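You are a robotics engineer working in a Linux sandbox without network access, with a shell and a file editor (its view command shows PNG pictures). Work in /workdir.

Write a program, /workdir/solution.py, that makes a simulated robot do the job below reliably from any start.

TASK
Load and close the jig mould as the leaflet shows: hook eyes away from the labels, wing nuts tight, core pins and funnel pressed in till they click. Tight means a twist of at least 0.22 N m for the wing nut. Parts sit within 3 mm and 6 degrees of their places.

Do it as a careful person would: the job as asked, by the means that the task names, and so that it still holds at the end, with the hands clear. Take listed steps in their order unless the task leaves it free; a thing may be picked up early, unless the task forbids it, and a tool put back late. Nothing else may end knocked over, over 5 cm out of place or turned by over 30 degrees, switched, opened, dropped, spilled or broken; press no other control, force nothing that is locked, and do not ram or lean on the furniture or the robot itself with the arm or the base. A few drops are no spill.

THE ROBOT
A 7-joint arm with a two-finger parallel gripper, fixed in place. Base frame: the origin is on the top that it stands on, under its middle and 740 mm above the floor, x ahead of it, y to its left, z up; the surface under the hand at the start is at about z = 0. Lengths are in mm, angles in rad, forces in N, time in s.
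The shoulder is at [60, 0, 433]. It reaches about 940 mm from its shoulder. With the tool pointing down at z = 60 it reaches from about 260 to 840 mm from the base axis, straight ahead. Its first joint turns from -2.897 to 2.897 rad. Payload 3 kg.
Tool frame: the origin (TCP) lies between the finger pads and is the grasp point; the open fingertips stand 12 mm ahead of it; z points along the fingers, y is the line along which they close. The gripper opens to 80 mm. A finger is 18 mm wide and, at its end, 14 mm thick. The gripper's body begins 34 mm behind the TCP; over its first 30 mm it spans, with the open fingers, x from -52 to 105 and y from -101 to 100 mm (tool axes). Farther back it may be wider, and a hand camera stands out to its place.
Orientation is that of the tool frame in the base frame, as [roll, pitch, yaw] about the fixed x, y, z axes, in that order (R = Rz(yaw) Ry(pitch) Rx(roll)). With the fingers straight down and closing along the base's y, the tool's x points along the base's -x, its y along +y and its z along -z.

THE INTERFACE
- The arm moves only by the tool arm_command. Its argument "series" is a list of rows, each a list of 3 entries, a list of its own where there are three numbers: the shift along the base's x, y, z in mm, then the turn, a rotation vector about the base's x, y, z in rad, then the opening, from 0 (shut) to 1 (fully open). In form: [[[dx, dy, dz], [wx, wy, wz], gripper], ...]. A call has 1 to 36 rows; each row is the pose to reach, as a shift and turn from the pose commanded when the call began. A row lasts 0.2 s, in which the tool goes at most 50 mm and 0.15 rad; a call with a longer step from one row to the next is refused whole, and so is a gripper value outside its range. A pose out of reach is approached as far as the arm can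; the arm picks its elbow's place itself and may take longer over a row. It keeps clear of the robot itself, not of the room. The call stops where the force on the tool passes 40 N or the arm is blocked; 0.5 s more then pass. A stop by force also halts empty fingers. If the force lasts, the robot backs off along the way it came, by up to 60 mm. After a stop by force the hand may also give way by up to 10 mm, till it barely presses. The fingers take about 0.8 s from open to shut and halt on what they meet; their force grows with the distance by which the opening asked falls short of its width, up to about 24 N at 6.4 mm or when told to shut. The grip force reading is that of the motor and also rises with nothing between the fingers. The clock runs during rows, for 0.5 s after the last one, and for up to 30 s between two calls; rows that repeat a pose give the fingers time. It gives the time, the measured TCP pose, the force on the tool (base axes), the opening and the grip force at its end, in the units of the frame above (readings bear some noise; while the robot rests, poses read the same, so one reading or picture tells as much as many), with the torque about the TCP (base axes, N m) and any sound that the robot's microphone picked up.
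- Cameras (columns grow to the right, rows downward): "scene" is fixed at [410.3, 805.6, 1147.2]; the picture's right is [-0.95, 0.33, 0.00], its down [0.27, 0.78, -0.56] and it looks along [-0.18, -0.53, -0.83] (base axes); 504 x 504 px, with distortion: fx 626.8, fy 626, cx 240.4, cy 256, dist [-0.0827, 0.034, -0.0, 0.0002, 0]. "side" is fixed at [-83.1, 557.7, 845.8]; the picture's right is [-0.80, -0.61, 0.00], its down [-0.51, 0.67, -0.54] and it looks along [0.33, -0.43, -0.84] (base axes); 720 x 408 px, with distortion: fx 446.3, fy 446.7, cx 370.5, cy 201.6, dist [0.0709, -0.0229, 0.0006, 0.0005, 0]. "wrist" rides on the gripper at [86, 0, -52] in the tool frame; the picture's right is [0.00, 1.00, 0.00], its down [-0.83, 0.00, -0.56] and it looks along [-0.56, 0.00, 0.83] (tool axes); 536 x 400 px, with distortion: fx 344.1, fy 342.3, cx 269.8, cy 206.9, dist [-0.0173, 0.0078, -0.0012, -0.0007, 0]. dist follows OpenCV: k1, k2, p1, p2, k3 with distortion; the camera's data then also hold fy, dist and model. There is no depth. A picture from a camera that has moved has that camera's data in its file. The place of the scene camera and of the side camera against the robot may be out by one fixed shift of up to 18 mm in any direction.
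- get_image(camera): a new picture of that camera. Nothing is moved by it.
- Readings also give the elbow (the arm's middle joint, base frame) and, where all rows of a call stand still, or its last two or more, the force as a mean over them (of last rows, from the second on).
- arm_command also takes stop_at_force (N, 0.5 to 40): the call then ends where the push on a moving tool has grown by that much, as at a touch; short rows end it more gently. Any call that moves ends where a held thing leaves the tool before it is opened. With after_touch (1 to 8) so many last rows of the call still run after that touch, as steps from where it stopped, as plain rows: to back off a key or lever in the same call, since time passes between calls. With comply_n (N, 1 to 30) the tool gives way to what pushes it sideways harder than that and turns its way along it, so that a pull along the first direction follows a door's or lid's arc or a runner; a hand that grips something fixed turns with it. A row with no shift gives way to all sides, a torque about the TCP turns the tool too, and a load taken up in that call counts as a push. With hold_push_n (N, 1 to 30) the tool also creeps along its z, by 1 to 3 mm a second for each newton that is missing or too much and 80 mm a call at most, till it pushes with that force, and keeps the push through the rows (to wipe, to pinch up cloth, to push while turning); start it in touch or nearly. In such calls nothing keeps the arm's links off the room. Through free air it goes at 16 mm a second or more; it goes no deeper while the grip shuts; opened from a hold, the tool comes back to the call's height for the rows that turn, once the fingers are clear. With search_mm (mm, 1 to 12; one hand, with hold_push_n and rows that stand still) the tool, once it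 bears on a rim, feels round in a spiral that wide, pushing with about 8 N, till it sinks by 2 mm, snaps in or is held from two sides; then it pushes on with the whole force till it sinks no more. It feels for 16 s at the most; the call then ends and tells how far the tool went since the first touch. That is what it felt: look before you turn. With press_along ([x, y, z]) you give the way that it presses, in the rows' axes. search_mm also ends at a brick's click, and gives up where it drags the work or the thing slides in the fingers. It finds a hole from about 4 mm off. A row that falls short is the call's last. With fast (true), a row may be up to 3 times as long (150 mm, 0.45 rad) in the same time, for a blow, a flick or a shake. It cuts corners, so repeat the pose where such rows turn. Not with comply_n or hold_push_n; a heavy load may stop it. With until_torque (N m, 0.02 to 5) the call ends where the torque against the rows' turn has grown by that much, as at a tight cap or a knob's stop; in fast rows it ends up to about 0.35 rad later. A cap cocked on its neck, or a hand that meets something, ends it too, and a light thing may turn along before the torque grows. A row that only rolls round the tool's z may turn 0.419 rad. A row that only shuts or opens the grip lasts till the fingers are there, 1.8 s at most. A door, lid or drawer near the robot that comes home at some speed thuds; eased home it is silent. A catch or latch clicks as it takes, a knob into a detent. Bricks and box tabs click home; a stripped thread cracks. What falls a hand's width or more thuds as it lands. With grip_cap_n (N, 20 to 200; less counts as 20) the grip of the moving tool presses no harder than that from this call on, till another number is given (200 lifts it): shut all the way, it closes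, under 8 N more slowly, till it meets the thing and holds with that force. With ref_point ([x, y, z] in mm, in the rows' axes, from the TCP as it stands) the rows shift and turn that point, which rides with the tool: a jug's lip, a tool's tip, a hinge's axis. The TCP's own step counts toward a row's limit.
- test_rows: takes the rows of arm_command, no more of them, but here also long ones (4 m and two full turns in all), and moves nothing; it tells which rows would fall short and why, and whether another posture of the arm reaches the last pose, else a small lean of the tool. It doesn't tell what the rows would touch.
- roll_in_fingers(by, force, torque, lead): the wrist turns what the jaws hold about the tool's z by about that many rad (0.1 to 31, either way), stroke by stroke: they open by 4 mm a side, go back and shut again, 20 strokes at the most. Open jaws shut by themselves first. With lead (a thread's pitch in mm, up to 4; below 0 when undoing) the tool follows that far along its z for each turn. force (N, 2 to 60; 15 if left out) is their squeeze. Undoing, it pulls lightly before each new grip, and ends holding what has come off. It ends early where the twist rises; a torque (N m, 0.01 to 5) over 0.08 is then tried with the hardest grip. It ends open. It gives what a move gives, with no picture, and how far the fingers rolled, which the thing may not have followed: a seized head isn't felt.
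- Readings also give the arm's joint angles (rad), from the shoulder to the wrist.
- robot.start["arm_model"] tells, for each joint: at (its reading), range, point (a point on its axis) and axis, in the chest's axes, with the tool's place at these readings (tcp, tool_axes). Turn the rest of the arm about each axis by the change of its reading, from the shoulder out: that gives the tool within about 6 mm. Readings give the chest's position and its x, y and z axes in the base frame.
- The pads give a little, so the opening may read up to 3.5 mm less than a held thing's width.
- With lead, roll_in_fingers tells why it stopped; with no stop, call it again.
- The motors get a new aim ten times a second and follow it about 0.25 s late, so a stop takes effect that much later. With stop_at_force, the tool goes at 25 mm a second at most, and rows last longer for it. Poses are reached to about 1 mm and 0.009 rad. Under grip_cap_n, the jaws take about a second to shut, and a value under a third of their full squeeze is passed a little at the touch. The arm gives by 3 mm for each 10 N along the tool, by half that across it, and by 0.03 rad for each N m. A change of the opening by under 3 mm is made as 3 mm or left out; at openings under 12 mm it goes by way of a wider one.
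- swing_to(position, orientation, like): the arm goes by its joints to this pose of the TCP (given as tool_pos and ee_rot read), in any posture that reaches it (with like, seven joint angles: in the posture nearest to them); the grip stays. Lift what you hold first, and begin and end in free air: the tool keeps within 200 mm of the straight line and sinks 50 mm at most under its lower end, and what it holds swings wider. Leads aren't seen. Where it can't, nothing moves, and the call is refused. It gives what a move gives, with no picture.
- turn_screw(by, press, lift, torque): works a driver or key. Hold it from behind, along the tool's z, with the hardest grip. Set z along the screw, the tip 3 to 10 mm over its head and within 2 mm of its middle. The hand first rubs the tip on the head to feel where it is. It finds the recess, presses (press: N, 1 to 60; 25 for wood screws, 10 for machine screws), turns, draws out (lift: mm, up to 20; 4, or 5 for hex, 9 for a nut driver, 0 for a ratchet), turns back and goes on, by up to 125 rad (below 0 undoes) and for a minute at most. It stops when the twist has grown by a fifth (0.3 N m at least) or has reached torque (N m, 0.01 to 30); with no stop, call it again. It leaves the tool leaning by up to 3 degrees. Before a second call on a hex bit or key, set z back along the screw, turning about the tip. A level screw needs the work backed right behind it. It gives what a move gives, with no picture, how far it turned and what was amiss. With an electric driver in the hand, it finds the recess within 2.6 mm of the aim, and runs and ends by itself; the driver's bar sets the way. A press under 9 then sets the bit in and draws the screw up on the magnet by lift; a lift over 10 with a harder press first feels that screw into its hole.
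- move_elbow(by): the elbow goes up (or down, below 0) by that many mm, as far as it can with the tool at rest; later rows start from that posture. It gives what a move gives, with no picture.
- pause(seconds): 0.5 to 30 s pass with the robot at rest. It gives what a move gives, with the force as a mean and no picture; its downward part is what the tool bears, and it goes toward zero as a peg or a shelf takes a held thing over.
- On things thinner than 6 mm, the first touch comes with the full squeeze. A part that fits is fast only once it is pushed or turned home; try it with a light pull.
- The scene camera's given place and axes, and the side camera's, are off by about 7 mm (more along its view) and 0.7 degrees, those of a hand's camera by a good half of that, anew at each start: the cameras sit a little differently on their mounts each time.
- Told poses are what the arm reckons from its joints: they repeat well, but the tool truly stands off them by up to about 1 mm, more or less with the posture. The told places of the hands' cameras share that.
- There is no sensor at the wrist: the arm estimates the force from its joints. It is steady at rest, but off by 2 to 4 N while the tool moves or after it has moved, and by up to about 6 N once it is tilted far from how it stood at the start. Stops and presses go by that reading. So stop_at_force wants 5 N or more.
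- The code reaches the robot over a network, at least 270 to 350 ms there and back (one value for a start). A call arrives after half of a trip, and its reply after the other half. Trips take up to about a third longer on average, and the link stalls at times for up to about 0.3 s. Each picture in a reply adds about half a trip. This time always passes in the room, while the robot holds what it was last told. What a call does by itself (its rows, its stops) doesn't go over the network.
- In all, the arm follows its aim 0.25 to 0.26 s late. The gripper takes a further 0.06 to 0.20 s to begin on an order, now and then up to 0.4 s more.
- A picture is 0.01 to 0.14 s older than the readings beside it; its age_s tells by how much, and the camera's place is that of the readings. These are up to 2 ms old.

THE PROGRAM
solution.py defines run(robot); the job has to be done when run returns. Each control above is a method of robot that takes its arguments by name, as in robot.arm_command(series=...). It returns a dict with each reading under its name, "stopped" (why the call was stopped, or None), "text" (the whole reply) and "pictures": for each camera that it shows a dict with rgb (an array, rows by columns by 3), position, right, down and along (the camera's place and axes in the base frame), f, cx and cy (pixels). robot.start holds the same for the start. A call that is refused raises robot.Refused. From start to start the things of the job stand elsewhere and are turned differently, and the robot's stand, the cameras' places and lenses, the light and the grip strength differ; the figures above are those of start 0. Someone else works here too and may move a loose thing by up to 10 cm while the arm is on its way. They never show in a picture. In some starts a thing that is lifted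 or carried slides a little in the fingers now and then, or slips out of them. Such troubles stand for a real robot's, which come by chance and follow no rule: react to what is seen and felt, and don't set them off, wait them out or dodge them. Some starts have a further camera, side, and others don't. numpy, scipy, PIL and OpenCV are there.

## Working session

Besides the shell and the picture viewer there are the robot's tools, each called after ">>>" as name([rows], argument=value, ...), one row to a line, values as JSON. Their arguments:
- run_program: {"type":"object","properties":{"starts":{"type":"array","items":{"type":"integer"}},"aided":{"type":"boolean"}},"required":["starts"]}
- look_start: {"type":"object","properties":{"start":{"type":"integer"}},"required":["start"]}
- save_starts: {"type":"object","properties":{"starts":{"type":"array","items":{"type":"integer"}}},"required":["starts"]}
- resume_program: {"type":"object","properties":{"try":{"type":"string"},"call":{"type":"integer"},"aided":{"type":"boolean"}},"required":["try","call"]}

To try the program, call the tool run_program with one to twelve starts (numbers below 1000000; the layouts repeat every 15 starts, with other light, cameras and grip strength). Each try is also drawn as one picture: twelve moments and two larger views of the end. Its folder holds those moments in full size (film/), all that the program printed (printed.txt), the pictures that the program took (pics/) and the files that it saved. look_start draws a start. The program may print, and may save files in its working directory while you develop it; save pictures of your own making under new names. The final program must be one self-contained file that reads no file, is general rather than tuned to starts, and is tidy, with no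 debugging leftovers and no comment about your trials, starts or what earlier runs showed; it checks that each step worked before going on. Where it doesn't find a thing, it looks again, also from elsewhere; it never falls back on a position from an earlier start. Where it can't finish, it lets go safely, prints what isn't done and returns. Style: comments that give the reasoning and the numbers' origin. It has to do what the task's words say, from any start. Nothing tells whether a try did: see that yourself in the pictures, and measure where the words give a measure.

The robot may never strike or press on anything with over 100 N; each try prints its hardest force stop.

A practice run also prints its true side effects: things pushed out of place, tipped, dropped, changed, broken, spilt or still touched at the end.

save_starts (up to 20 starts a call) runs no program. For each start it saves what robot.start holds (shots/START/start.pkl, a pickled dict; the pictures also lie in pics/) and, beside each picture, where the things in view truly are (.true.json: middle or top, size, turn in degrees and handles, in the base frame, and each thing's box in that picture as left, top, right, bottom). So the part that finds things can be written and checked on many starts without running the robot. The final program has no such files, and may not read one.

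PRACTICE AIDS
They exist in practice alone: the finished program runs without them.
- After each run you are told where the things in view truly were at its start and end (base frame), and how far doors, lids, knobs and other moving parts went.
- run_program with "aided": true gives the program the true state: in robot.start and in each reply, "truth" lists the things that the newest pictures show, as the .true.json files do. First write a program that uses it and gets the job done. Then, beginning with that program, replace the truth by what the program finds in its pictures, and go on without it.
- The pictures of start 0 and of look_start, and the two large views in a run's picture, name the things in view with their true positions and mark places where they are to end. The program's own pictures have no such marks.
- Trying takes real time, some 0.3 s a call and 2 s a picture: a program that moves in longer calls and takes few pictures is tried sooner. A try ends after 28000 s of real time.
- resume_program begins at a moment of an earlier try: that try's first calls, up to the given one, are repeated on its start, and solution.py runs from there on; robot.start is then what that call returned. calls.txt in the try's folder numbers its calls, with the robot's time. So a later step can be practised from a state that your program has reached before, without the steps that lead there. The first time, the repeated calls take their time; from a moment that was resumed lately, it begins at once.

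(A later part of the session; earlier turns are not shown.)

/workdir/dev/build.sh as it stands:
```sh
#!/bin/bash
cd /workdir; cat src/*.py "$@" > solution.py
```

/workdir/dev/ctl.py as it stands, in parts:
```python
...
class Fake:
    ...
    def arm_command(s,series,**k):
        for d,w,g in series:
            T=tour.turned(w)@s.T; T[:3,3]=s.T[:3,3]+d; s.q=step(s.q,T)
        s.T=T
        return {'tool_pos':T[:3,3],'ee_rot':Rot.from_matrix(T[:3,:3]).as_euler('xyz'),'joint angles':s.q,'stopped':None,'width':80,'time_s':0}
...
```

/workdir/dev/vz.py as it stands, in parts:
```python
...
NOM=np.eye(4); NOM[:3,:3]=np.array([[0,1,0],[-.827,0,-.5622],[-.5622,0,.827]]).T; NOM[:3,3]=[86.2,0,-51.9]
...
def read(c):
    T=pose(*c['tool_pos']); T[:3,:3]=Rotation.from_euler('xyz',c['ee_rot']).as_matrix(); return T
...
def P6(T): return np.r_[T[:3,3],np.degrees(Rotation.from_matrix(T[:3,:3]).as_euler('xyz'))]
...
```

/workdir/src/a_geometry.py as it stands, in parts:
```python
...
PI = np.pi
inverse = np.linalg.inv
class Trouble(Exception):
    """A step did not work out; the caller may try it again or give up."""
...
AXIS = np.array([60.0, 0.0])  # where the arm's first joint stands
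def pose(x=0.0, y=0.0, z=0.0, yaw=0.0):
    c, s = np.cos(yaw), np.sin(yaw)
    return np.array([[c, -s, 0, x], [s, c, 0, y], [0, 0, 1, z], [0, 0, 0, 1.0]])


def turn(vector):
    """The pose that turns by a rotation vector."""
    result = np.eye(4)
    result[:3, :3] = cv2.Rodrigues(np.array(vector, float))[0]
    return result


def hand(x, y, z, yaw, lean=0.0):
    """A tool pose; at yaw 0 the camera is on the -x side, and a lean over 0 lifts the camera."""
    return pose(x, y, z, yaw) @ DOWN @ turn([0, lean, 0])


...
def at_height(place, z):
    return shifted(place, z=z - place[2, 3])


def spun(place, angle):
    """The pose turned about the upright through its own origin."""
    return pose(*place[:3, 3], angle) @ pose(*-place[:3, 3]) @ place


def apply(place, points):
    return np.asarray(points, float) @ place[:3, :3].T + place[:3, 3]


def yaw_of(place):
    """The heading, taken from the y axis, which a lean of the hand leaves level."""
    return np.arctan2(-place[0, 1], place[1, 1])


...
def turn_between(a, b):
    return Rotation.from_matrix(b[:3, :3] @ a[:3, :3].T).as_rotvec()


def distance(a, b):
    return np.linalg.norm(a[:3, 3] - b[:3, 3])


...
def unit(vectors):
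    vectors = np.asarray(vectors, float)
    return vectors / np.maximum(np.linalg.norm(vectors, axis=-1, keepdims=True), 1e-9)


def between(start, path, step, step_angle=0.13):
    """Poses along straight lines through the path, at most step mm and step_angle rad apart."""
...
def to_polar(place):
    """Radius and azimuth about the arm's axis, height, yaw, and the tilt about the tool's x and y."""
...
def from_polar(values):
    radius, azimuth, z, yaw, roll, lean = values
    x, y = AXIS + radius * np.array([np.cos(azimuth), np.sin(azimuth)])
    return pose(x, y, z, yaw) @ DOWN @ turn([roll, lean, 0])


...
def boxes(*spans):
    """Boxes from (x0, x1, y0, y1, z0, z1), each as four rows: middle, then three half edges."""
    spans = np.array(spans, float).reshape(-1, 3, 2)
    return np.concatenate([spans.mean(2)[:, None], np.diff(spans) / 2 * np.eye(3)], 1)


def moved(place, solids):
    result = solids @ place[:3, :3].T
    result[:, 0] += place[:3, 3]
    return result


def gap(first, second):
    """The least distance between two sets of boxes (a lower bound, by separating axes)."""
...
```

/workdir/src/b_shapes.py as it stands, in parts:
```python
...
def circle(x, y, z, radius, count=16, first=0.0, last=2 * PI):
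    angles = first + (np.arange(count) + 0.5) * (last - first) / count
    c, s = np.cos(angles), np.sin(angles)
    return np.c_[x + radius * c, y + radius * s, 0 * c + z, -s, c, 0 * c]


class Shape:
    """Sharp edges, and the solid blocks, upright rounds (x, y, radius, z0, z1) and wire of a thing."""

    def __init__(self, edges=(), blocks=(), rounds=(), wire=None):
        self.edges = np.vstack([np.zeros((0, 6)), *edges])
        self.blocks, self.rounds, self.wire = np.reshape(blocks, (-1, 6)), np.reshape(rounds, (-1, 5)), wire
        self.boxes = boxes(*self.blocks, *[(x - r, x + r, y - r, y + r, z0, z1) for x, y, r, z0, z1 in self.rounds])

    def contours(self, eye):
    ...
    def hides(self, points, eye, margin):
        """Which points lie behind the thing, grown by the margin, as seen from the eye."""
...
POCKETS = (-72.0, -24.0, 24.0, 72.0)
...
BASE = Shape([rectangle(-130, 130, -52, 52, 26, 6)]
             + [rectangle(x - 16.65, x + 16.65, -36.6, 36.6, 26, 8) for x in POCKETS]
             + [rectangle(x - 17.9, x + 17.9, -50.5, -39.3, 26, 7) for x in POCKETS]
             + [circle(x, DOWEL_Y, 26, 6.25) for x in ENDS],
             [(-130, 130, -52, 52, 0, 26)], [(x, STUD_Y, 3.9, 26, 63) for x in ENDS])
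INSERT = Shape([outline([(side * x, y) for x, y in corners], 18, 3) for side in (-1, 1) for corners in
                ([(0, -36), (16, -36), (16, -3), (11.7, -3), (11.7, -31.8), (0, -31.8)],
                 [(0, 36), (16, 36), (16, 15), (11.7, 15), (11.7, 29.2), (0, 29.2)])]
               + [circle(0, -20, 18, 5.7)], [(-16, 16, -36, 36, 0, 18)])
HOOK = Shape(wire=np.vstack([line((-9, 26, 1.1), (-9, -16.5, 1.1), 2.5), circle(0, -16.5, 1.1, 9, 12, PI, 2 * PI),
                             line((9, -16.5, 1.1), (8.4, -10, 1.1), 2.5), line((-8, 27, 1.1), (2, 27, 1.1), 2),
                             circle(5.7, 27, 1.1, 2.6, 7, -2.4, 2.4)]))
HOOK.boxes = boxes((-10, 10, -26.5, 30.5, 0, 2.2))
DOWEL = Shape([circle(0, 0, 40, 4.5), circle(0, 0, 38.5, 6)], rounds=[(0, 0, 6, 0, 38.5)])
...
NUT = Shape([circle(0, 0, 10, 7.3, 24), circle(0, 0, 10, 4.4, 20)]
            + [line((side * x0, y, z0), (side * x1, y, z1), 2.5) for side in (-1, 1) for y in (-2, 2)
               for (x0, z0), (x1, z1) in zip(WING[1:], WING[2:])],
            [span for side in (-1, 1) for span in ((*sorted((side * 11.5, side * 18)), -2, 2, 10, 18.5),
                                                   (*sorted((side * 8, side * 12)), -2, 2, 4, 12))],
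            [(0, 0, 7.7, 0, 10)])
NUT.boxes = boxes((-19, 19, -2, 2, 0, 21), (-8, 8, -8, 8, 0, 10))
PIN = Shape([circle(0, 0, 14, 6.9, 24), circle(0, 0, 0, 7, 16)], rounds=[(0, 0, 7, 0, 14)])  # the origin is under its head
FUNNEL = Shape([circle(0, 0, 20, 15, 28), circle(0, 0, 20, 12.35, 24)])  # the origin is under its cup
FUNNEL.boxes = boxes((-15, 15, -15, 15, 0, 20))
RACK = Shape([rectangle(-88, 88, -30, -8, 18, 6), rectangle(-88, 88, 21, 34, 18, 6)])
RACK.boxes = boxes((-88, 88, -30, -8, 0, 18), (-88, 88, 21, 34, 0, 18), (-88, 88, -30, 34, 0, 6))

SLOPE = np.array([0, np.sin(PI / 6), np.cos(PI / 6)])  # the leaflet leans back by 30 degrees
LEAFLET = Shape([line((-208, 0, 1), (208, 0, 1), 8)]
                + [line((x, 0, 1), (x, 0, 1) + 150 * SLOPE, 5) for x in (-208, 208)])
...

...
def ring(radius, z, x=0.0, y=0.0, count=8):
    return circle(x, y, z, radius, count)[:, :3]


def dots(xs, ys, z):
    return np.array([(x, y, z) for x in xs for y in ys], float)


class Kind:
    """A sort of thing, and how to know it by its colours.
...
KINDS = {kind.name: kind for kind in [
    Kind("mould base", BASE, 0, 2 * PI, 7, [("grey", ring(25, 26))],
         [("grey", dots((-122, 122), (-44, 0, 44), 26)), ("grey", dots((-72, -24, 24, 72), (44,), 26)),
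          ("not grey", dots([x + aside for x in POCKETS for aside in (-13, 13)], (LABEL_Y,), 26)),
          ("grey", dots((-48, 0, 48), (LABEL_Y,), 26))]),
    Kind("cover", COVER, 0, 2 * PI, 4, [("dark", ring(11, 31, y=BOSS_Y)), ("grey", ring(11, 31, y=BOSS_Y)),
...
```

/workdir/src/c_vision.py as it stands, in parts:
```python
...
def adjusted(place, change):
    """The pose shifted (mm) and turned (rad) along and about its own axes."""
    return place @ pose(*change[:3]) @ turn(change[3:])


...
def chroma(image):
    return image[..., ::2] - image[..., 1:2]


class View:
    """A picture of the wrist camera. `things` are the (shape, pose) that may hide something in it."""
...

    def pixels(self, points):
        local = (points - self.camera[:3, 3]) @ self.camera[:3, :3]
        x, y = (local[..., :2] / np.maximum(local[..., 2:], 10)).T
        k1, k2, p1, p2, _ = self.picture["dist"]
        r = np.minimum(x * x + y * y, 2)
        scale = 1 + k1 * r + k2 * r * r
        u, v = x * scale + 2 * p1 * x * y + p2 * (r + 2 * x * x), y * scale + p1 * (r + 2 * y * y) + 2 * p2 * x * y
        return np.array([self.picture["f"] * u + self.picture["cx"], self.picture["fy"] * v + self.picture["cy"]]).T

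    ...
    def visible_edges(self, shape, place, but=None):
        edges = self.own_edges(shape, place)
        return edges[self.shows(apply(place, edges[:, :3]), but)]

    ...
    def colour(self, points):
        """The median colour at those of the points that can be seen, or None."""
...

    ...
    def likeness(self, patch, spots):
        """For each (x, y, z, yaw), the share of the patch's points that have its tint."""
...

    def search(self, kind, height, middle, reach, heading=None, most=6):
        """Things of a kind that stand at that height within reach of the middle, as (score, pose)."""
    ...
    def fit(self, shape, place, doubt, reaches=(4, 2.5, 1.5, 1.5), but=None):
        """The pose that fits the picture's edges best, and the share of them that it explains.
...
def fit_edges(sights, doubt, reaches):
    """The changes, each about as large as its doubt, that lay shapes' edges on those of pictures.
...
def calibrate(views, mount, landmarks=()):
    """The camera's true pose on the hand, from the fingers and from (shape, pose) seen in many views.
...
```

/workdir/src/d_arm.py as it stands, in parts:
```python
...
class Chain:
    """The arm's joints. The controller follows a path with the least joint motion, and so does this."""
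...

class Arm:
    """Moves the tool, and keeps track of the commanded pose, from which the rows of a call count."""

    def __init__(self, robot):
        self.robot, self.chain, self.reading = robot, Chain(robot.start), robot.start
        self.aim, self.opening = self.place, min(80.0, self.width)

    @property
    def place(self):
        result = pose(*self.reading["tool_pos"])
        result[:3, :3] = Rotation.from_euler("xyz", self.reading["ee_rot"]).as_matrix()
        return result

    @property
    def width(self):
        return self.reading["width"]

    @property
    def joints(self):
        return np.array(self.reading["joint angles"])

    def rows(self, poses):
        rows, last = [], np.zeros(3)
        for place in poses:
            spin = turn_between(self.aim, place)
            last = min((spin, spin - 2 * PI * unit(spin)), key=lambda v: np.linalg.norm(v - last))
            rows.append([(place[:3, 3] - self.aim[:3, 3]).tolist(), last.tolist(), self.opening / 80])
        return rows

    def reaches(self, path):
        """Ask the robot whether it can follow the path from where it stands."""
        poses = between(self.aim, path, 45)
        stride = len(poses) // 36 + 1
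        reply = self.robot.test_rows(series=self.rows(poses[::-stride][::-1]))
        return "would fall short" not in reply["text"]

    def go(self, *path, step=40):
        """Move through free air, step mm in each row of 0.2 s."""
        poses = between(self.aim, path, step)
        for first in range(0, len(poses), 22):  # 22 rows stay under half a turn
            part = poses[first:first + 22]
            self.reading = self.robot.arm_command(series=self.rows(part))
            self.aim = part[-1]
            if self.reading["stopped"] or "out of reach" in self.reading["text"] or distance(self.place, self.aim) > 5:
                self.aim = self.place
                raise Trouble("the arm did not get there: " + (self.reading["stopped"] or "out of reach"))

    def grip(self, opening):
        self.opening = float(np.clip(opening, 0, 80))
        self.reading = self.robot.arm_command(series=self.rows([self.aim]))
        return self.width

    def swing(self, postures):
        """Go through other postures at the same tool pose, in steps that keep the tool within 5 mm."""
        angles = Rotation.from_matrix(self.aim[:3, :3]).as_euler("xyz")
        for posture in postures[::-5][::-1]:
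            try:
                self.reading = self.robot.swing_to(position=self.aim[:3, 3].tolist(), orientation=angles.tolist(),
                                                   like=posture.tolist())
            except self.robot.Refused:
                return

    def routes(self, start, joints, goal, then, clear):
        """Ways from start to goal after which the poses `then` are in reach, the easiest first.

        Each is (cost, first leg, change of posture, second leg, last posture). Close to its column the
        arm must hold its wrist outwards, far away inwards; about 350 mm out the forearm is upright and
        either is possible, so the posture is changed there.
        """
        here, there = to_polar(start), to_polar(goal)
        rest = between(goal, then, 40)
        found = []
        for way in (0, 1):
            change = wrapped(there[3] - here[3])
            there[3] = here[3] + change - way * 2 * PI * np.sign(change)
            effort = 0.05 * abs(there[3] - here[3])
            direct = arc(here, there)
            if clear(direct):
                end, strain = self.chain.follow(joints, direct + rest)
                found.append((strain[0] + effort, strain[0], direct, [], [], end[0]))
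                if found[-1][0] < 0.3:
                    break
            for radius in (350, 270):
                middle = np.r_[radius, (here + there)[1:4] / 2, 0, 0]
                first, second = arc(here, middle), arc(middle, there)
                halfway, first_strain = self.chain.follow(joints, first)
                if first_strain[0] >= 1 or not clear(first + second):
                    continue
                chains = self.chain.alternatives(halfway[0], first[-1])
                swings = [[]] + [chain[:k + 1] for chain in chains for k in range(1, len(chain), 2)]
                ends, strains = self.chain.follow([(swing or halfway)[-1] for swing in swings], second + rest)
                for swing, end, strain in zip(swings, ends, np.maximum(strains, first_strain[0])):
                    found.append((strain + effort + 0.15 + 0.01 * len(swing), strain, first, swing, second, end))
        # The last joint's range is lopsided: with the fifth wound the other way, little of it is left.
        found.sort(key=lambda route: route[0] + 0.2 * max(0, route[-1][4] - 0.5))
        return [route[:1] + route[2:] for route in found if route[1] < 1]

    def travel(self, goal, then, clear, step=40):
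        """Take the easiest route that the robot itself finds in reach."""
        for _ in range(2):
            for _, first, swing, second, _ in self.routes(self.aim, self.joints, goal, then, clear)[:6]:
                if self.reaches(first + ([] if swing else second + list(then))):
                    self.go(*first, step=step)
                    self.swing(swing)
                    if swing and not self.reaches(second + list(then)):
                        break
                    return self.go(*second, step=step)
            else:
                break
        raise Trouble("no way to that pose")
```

```bash
cd /workdir; python3 - <<'E'
s=open('src/d_arm.py').read()
i=s.index('class Arm:'); j=s.index('    def routes(')
s=s[:i]+'''class Arm:
    """Moves the tool. Every move counts from where the tool is measured to be."""

    def __init__(self, robot):
        self.robot, self.chain, self.reading = robot, Chain(robot.start), robot.start
        self.opening = min(80.0, self.width)
        self.error = np.zeros(3)  # of the told place, up to 1 mm; the latest picture's data tell it

    @property
    def place(self):
        result = pose(*self.reading["tool_pos"] + self.error)
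        result[:3, :3] = Rotation.from_euler("xyz", self.reading["ee_rot"]).as_matrix()
        return result

    @property
    def height(self):
        return self.place[2, 3]

    @property
    def width(self):
        return self.reading["width"]

    @property
    def joints(self):
        return np.array(self.reading["joint angles"])

    def rows(self, poses):
        rows, start, last = [], self.place, np.zeros(3)
        for place in poses:
            spin = turn_between(start, place)
            last = min((spin, spin - 2 * PI * unit(spin)), key=lambda v: np.linalg.norm(v - last))
            rows.append([(place[:3, 3] - start[:3, 3]).tolist(), last.tolist(), self.opening / 80])
        return rows

    def command(self, poses, **options):
        """One call with a row for each pose. Tells whether it was stopped."""
        self.reading = self.robot.arm_command(series=self.rows(poses), **options)
        return bool(self.reading["stopped"])

    def reaches(self, path):
        """Ask the robot whether it can follow the path from where it stands."""
        poses = between(self.place, path, 45)
        stride = len(poses) // 36 + 1
        reply = self.robot.test_rows(series=self.rows(poses[::-stride][::-1]))
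        return "would fall short" not in reply["text"]

    def go(self, *path, step=40):
        """Move through free air, step mm in each row of 0.2 s."""
        poses = between(self.place, path, step)
        for first in range(0, len(poses), 22):  # 22 rows stay under half a turn
            part = poses[first:first + 22]
            stopped = self.command(part)
            if not stopped and distance(self.place, part[-1]) > 2:  # the arm had been sprung by a push
                stopped = self.command(between(self.place, part[-1:], step)[:22])
            if stopped or distance(self.place, part[-1]) > 4:
                raise Trouble("the arm did not get there: " + (self.reading["stopped"] or "out of reach"))

    def rise(self, z, step=20):
        if self.height < z - 1:
            self.go(at_height(self.place, z), step=step)

    def trim(self, goal, step=10):
        """Correct the pose. The arm moves in whole steps of 1 mm and 0.0087 rad; False if none is due."""
        shift = np.round(0.92 * (goal - self.place)[:3, 3]) if distance(goal, self.place) < 2 else np.round((goal - self.place)[:3, 3])
        spin = np.round(0.95 * turn_between(self.place, goal) / 0.0087) * 0.0087
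        goal = turn(spin) @ self.place
        goal[:3, 3] = self.place[:3, 3] + shift
        if shift.any() or spin.any():
            self.go(goal, step=step)
        return shift.any() or spin.any()

    def feel(self, goal, step=1.6, force=6):
        """Go straight to the goal unless something is touched, and tell whether it was.

        A touch on something rigid peaks at about 14 N for each mm of the row's length.
        """
        poses = between(self.place, [goal], step)
        return any(self.command(poses[first:first + 36], stop_at_force=force) for first in range(0, len(poses), 36))

    def lower(self, z, step=1.6, force=6):
        return self.feel(at_height(self.place, z), step, force)

    def press(self, force, rows, **options):
        """Push downwards with that force for so many rows. Tells whether something clicked."""
        self.command([self.place] * rows, hold_push_n=force, press_along=[0, 0, -1], **options)
        return any(sound in self.reading["text"].partition("heard")[2] for sound in ("snap", "click"))

    def grip(self, opening):
        self.opening = float(np.clip(opening, 0, 80))
        self.command([self.place])
        return self.width

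    def swing(self, postures):
        """Go through other postures at the same tool pose, in steps that keep the tool within 5 mm."""
        position, angles = list(self.reading["tool_pos"]), list(self.reading["ee_rot"])
        for posture in postures[::-5][::-1]:
            try:
                self.reading = self.robot.swing_to(position=position, orientation=angles, like=posture.tolist())
            except self.robot.Refused:
                return

'''+s[j:].replace("self.routes(self.aim,","self.routes(self.place,")
open('src/d_arm.py','w').write(s+'\n')
E
cat > src/e_bench.py <<'E'
# ----------------------------------------------------------------------------------------------
# What stands where
# ----------------------------------------------------------------------------------------------

# The wrist camera's told pose on the hand: it looks 0.597 rad away from the fingers' direction.
TOLD_MOUNT = pose(86.2, 0, -51.9) @ turn([0, -0.597, 0]) @ pose(yaw=PI / 2)
# The hand behind the fingers: its body in two steps, the box on its back, the camera and the wrist.
HAND = boxes((-22, 22, -101, 101, -60, -34), (-32, 32, -101, 101, -100, -50), (-52, -28, -17, 17, -78, -44),
             (22, 105, -16, 16, -66, -34), (-46, 46, -46, 46, -220, -100))
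# The robot's own plate, which hangs over the table, and its column.
STAND = boxes((-200, 149, -130, 220, 75, 100), (-10, 130, -70, 70, 100, 430))


def finger_boxes(opening):
    return np.vstack([boxes((-9, 9, *sorted((side * opening / 2, side * (opening / 2 + out))), z0, z1))
                      for side in (-1, 1) for out, z0, z1 in ((14.5, -6, 12), (20, -16, -6), (27, -34, -16))])


class Thing:
    """Something on the table. Once it is in the mould, `seat` is its pose in the mould's frame."""

    def __init__(self, name, shape, place):
        self.name, self.shape, self.place, self.seat = name, shape, place, None


class Bench:
    """The things on the table as the camera has found them, and what the hand holds."""

    def __init__(self, robot, arm):
        self.robot, self.arm, self.mount, self.wood = robot, arm, TOLD_MOUNT, None
        self.things, self.mould, self.held, self.in_hand = [], None, None, None
        self.strangers = np.zeros((0, 4, 3))  # boxes round whatever else stands near

    def look(self, without=None):
        picture = self.robot.get_image(camera="wrist")["pictures"]["wrist"]
        camera = pose(*picture["position"])
        camera[:3, :3] = Rotation.from_matrix(np.array([picture[axis] for axis in ("right", "down", "along")]).T).as_matrix()
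        tool = camera @ inverse(TOLD_MOUNT)
        self.arm.error = tool[:3, 3] - self.arm.reading["tool_pos"]
        if self.held:
            self.held.place = tool @ self.in_hand
        return View(picture, tool, self.arm.width, self.mount, self.wood,
                    [(thing.shape, thing.place) for thing in self.things if thing is not without])

    def loose(self, name):
        return [thing for thing in self.things if thing.name == name and thing.seat is None]

    def seated(self, name=None):
        return [thing for thing in self.things if thing.seat is not None and name in (None, thing.name)]

    # --- room for the hand

    def obstacles(self, *but):
        return np.vstack([STAND] + [moved(thing.place, thing.shape.boxes) for thing in self.things
                                    if thing is not self.held and thing not in but])

    def clear(self, path):
        """Whether the hand and its load pass everything that is known by 2 mm or more."""
        solids = [HAND, finger_boxes(self.arm.width)] + ([moved(self.in_hand, self.held.shape.boxes)] if self.held else [])
        solids, obstacles = np.vstack(solids), self.obstacles()
        return all(gap(moved(place, solids), obstacles) > 2 for place in between(path[0], path, 25))

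    def travel(self, goal, then=()):
        self.arm.travel(goal, then, self.clear, 30 if self.held else 40)

    # --- looking round

    def look_down_at(self, x, y):
        """A picture of that spot from 330 mm, above the leaflets; None if the arm cannot get there.

        The camera looks straight down, except far out, where the arm's reach ends.
        """
        radius, azimuth = to_polar(pose(x, y))[:2]
        for lean in np.clip((820 - radius) / 300, 0, 1) * np.array([0.597, 0.3, 0]):
            camera = hand(0, 0, 330, 0, lean) @ TOLD_MOUNT
            ahead = camera[0, 3] - camera[2, 3] * camera[0, 2] / camera[2, 2]
            try:
                self.climb()
                self.travel(from_polar([max(radius, 315) - ahead, azimuth, 330, azimuth, 0, lean]))
                return self.look()
            except Trouble:
                continue
        return None

    def climb(self):
        """Come up to the height of the survey, away from the column and from the leaflet."""
        if self.arm.height < 200:
            azimuth = to_polar(self.arm.place)[1]
            for aside in (0, 0.4, -0.4, 0.8, -0.8):
                goal = from_polar([350, azimuth + aside, CARRY, azimuth + aside, 0, 0])
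                if self.clear([goal, at_height(goal, 330)]):
                    self.travel(goal, [at_height(goal, 330)])
                    break
        self.arm.rise(330, 40)

    def descend(self):
        """Come down to the carrying height where there is room."""
        azimuth = to_polar(self.mould.place)[1]
        for aside in (0, 0.4, -0.4, 0.8, -0.8):
            goal = from_polar([350, azimuth + aside, CARRY, azimuth + aside, 0, 0])
            if self.clear([at_height(goal, 330), goal]) and gap(moved(goal, HAND), self.strangers) > 30:
                self.travel(at_height(goal, 300), [goal])
                return self.arm.go(goal)
        raise Trouble("no room to bring the hand down")

    def views_of(self, spots):
        """Pictures of the spots, taken in one sweep round the robot from its nearer end."""
        spots = sorted(spots, key=lambda spot: to_polar(pose(*spot))[1])
        ends = [abs(to_polar(pose(*spot))[1] - to_polar(self.arm.place)[1]) for spot in (spots[0], spots[-1])]
        views = [self.look_down_at(*spot) for spot in (spots if ends[0] <= ends[1] else spots[::-1])]
        return [view for view in views if view]

    def sightings(self, kind, views, heights=None):
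        """The poses at which the views show a kind of thing that is not yet known, the surest first."""
        found = []
        for view, height in itertools.product(views, heights or [kind.height]):
            eye = view.camera[:3, 3]
            for score, place in view.search(kind, height, view.middle(), 380):
                top = apply(place, kind.rings[0][1].mean(0))
                behind = (eye + (top - eye) * (eye[2] + 2) / (eye[2] - top[2]))[None]
                if not any(thing.shape.hides(apply(inverse(thing.place), behind), apply(inverse(thing.place), eye), 2)[0]
                           for thing in self.things if thing.place[2, 3] + thing.shape.top > height + 3):
                    found.append((score, place))
        # What stands at the height that was assumed is seen at the same place from elsewhere.
        ranked = [(score + 0.3 * max([other for other, there in found if there is not place and distance(there, place) < 4],
                                     default=0), place) for score, place in found if score > 0.48]
        places = []
        for _, place in sorted(ranked, key=lambda sighting: -sighting[0]):
            if all(distance(place, other) > 18 for other in places):
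                places.append(place)
        return places

    def enter(self, wanted, views):
        """Add the things that the views show, up to the wanted numbers. Tells whether all are known."""
        for name, count in wanted.items():
            missing = count - len(self.loose(name))
            if missing > 0:
                self.things += [Thing(name, KINDS[name].shape, place) for place in self.sightings(KINDS[name], views)[:missing]]
        return all(len(self.loose(name)) == count for name, count in wanted.items())

    def find_mould(self):
        """Look round the robot till the mould's base is seen, and calibrate the camera on the way."""
        views = []
        for radius, degrees in ((320, (-90, -55, -20, 15, 50)), (580, range(-100, 61, 27)), (380, (-160, -125, 85, 120, 155))):
            views += self.views_of([AXIS + radius * np.array([np.cos(a), np.sin(a)]) for a in np.radians(degrees)])
            # Most of what is seen is the table's top; all tints are judged against its colour.
            self.wood = np.median([chroma(view.image[::4, ::4]) for view in views], (0, 1, 2))
            for view in views:
                view.wood = self.wood
            self.mount = calibrate(views, TOLD_MOUNT)
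            if self.enter({"mould base": 1}, views):
                self.mould = self.things[0]
                return views
        raise Trouble("the mould's base was not found")

    def survey(self, wanted):
        """Find the wanted loose things anew: round the mould first, then further out, then by the robot."""
        first = self.mould is None
        views = self.find_mould() if first else []
        self.things = [thing for thing in self.things if thing.name not in (*wanted, "rack") or thing.seat is not None]
        rounds = [[(-290, -60), (-290, 120), (0, 190), (280, 100), (280, -60)],
                  [(-430, -150), (-450, 50), (-330, 270), (-130, 60), (130, 60), (330, 270), (450, 50), (430, -170)]]
        for spots in rounds:
            views += self.views_of(apply(self.mould.place, [(*spot, 0) for spot in spots])[:, :2])
            if first and spots is rounds[0]:
                self.mount = calibrate(views, self.mount, [(BASE, self.mould.place)])
                self.enter({"leaflet": 1}, views)
            if self.enter(wanted, views):
                break
        self.enter_rack(views)
        self.enter_strangers(views)
        self.descend()

    def enter_rack(self, views):
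        """The hooks' rack lies under any hook that waits, in one of four ways."""
        places = [at_height(hook.place @ pose(-x), 0) for hook in self.loose("hook")[:1] for x in POCKETS]
        fits = [(support * len(view.visible_edges(RACK, place)), place) for view in views for guess in places
                for place, support in [view.fit(RACK, guess, [3, 3, 0, 0, 0, 0.03])]]
        if fits:
            self.things.append(Thing("rack", RACK, max(fits, key=lambda fit: fit[0])[1]))

    def enter_strangers(self, views):
        """Put boxes round the spots near the parts through which no view sees the table's wood."""
        parts = np.array([thing.place[:2, 3] for thing in self.things if thing.name != "leaflet"])
        spots = dots(*(np.arange(low - 200, high + 200, 15) for low, high in zip(parts.min(0), parts.max(0))), 0)
        spots = spots[np.linalg.norm(spots[:, None, :2] - parts, axis=2).min(1) < 200]
        for middle, *edges in self.obstacles():
            flat = np.array([edge * (1, 1, 0) for edge in edges if np.hypot(*edge[:2]) > 1])
            along = np.abs((spots - middle) @ unit(flat).T) - np.linalg.norm(flat, axis=1)
            spots = spots[along.max(1) > 45]
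        heights = np.zeros(len(spots))
        standing = np.ones(len(spots), bool)
        for z in (10, 50, 90, 130):
            shown, free = np.zeros(len(spots), bool), np.zeros(len(spots), bool)
            for view in views:
                shows = view.shows(spots + (0, 0, z))
                shown |= shows
                free |= shows & (view.likeness(("wood", ring(4, z)), np.c_[spots, heights * 0]) > 0.3)
            standing &= ~free & (shown | (z > 10))
            heights[standing] = z + 30
        self.strangers = boxes(*[(x - 8, x + 8, y - 8, y + 8, 0, top) for (x, y, _), top in zip(spots, heights) if top])

    # --- measuring from close by

    def measure(self, thing, reach=12):
        """Measure a loose thing anew. Tells whether it is still within reach of where it was."""
        kind, view = KINDS[thing.name], self.look(without=thing)
        found = view.search(kind, thing.place[2, 3], thing.place[:2, 3], reach, yaw_of(thing.place), most=3)
        if not found or found[0][0] < 0.3:
            return False
        place = found[0][1]
        thing.place = place if kind.period else spun(place, yaw_of(thing.place) - yaw_of(place))
        return True

    def measure_mould(self, view):
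        """Fit the base together with all that is seated in it, and give the share of edges explained."""
        start = self.mould.place
        members = [(self.mould, np.eye(4))] + [(thing, thing.seat) for thing in self.seated()
                                               if thing.name == "cover" or thing.shape is INSERT]
        sights = [(view, thing.shape, lambda change, seat=seat: adjusted(start, change) @ seat, thing.place)
                  for thing, seat in members]
        change, support = fit_edges(sights, [3, 3, 0.6, 0.003, 0.003, 0.02], (7, 5, 3, 2, 1.5, 1.5))
        counts = [len(view.visible_edges(shape, placing(change), but)) for _, shape, placing, but in sights]
        support = np.dot(support, counts) / max(sum(counts), 1)
        if support > 0.4:
            place = adjusted(start, change)
            self.mould.place = pose(*place[:3, 3], yaw_of(place))
            for thing in self.seated():
                thing.place = self.mould.place @ thing.seat
        return support


E
python3 - <<'E'
s=open('/workdir/src/c_vision.py').read()
s=s.replace('''    def pixels(self, points):''','''    def middle(self):
        """The spot on the table that the camera looks at."""
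        return self.camera[:2, 3] - self.camera[:2, 2] * self.camera[2, 3] / self.camera[2, 2]

    def pixels(self, points):''')
open('/workdir/src/c_vision.py','w').write(s)
s=open('/workdir/src/b_shapes.py').read()
s=s.replace('''    def __init__(self, edges=(), blocks=(), rounds=(), wire=None):
''','''    def __init__(self, edges=(), blocks=(), rounds=(), wire=None, bounds=None):
''').replace('''        self.boxes = boxes(*self.blocks, *[(x - r, x + r, y - r, y + r, z0, z1) for x, y, r, z0, z1 in self.rounds])
''','''        solids = [*self.blocks, *[(x - r, x + r, y - r, y + r, z0, z1) for x, y, r, z0, z1 in self.rounds]]
        self.boxes = boxes(*solids) if bounds is None else bounds
        self.top = (self.boxes[:, 0, 2] + np.abs(self.boxes[:, 1:, 2]).sum(1)).max()
''')
s=s.replace('''circle(5.7, 27, 1.1, 2.6, 7, -2.4, 2.4)]))
HOOK.boxes = boxes((-10, 10, -26.5, 30.5, 0, 2.2))''','''circle(5.7, 27, 1.1, 2.6, 7, -2.4, 2.4)]), bounds=boxes((-10, 10, -26.5, 30.5, 0, 2.2)))''')
s=s.replace('''            [(0, 0, 7.7, 0, 10)])
NUT.boxes = boxes((-19, 19, -2, 2, 0, 21), (-8, 8, -8, 8, 0, 10))''','''            [(0, 0, 7.7, 0, 10)], bounds=boxes((-19, 19, -2, 2, 0, 21), (-8, 8, -8, 8, 0, 10)))''')
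s=s.replace('''FUNNEL = Shape([circle(0, 0, 20, 15, 28), circle(0, 0, 20, 12.35, 24)])  # the origin is under its cup
FUNNEL.boxes = boxes((-15, 15, -15, 15, 0, 20))''','''FUNNEL = Shape([circle(0, 0, 20, 15, 28), circle(0, 0, 20, 12.35, 24)],  # the origin is under its cup
               bounds=boxes((-15, 15, -15, 15, 0, 20)))''')
s=s.replace('''34, 18, 6)])
RACK.boxes = boxes((-88, 88, -30, -8, 0, 18), (-88, 88, 21, 34, 0, 18), (-88, 88, -30, 34, 0, 6))''','''34, 18, 6)],
             bounds=boxes((-88, 88, -30, -8, 0, 18), (-88, 88, 21, 34, 0, 18), (-88, 88, -30, 34, 0, 6)))''')
s=s.replace('''for x in (-208, 208)])
LEAFLET.boxes = np.array([[153 * SLOPE, (212, 0, 0), 155 * SLOPE, np.cross((2, 0, 0), SLOPE)]]
                         + [*boxes(*[(-212, 212, y, 180, 0, 1.7 * y) for y in (30, 60, 90, 120)])])''','''for x in (-208, 208)],
                bounds=np.array([[153 * SLOPE, (212, 0, 0), 155 * SLOPE, np.cross((2, 0, 0), SLOPE)],
                                 *boxes(*[(-212, 212, y, 180, 0, 1.7 * y) for y in (30, 60, 90, 120)])]))''')
s=s.replace('Kind("mould base", BASE, 0, 2 * PI, 7, [("grey", ring(25, 26))],','Kind("mould base", BASE, 0, 2 * PI, 7, [("grey", ring(4, 26))],')
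open('/workdir/src/b_shapes.py','w').write(s)
E
cd /workdir; dev/build.sh; cd dev; python3 -c "
from vz import *
print(P6(inverse(NOM)@TOLD_MOUNT))"
```

```text
[ 0.  0. -0.  0.  0. -0.]
```

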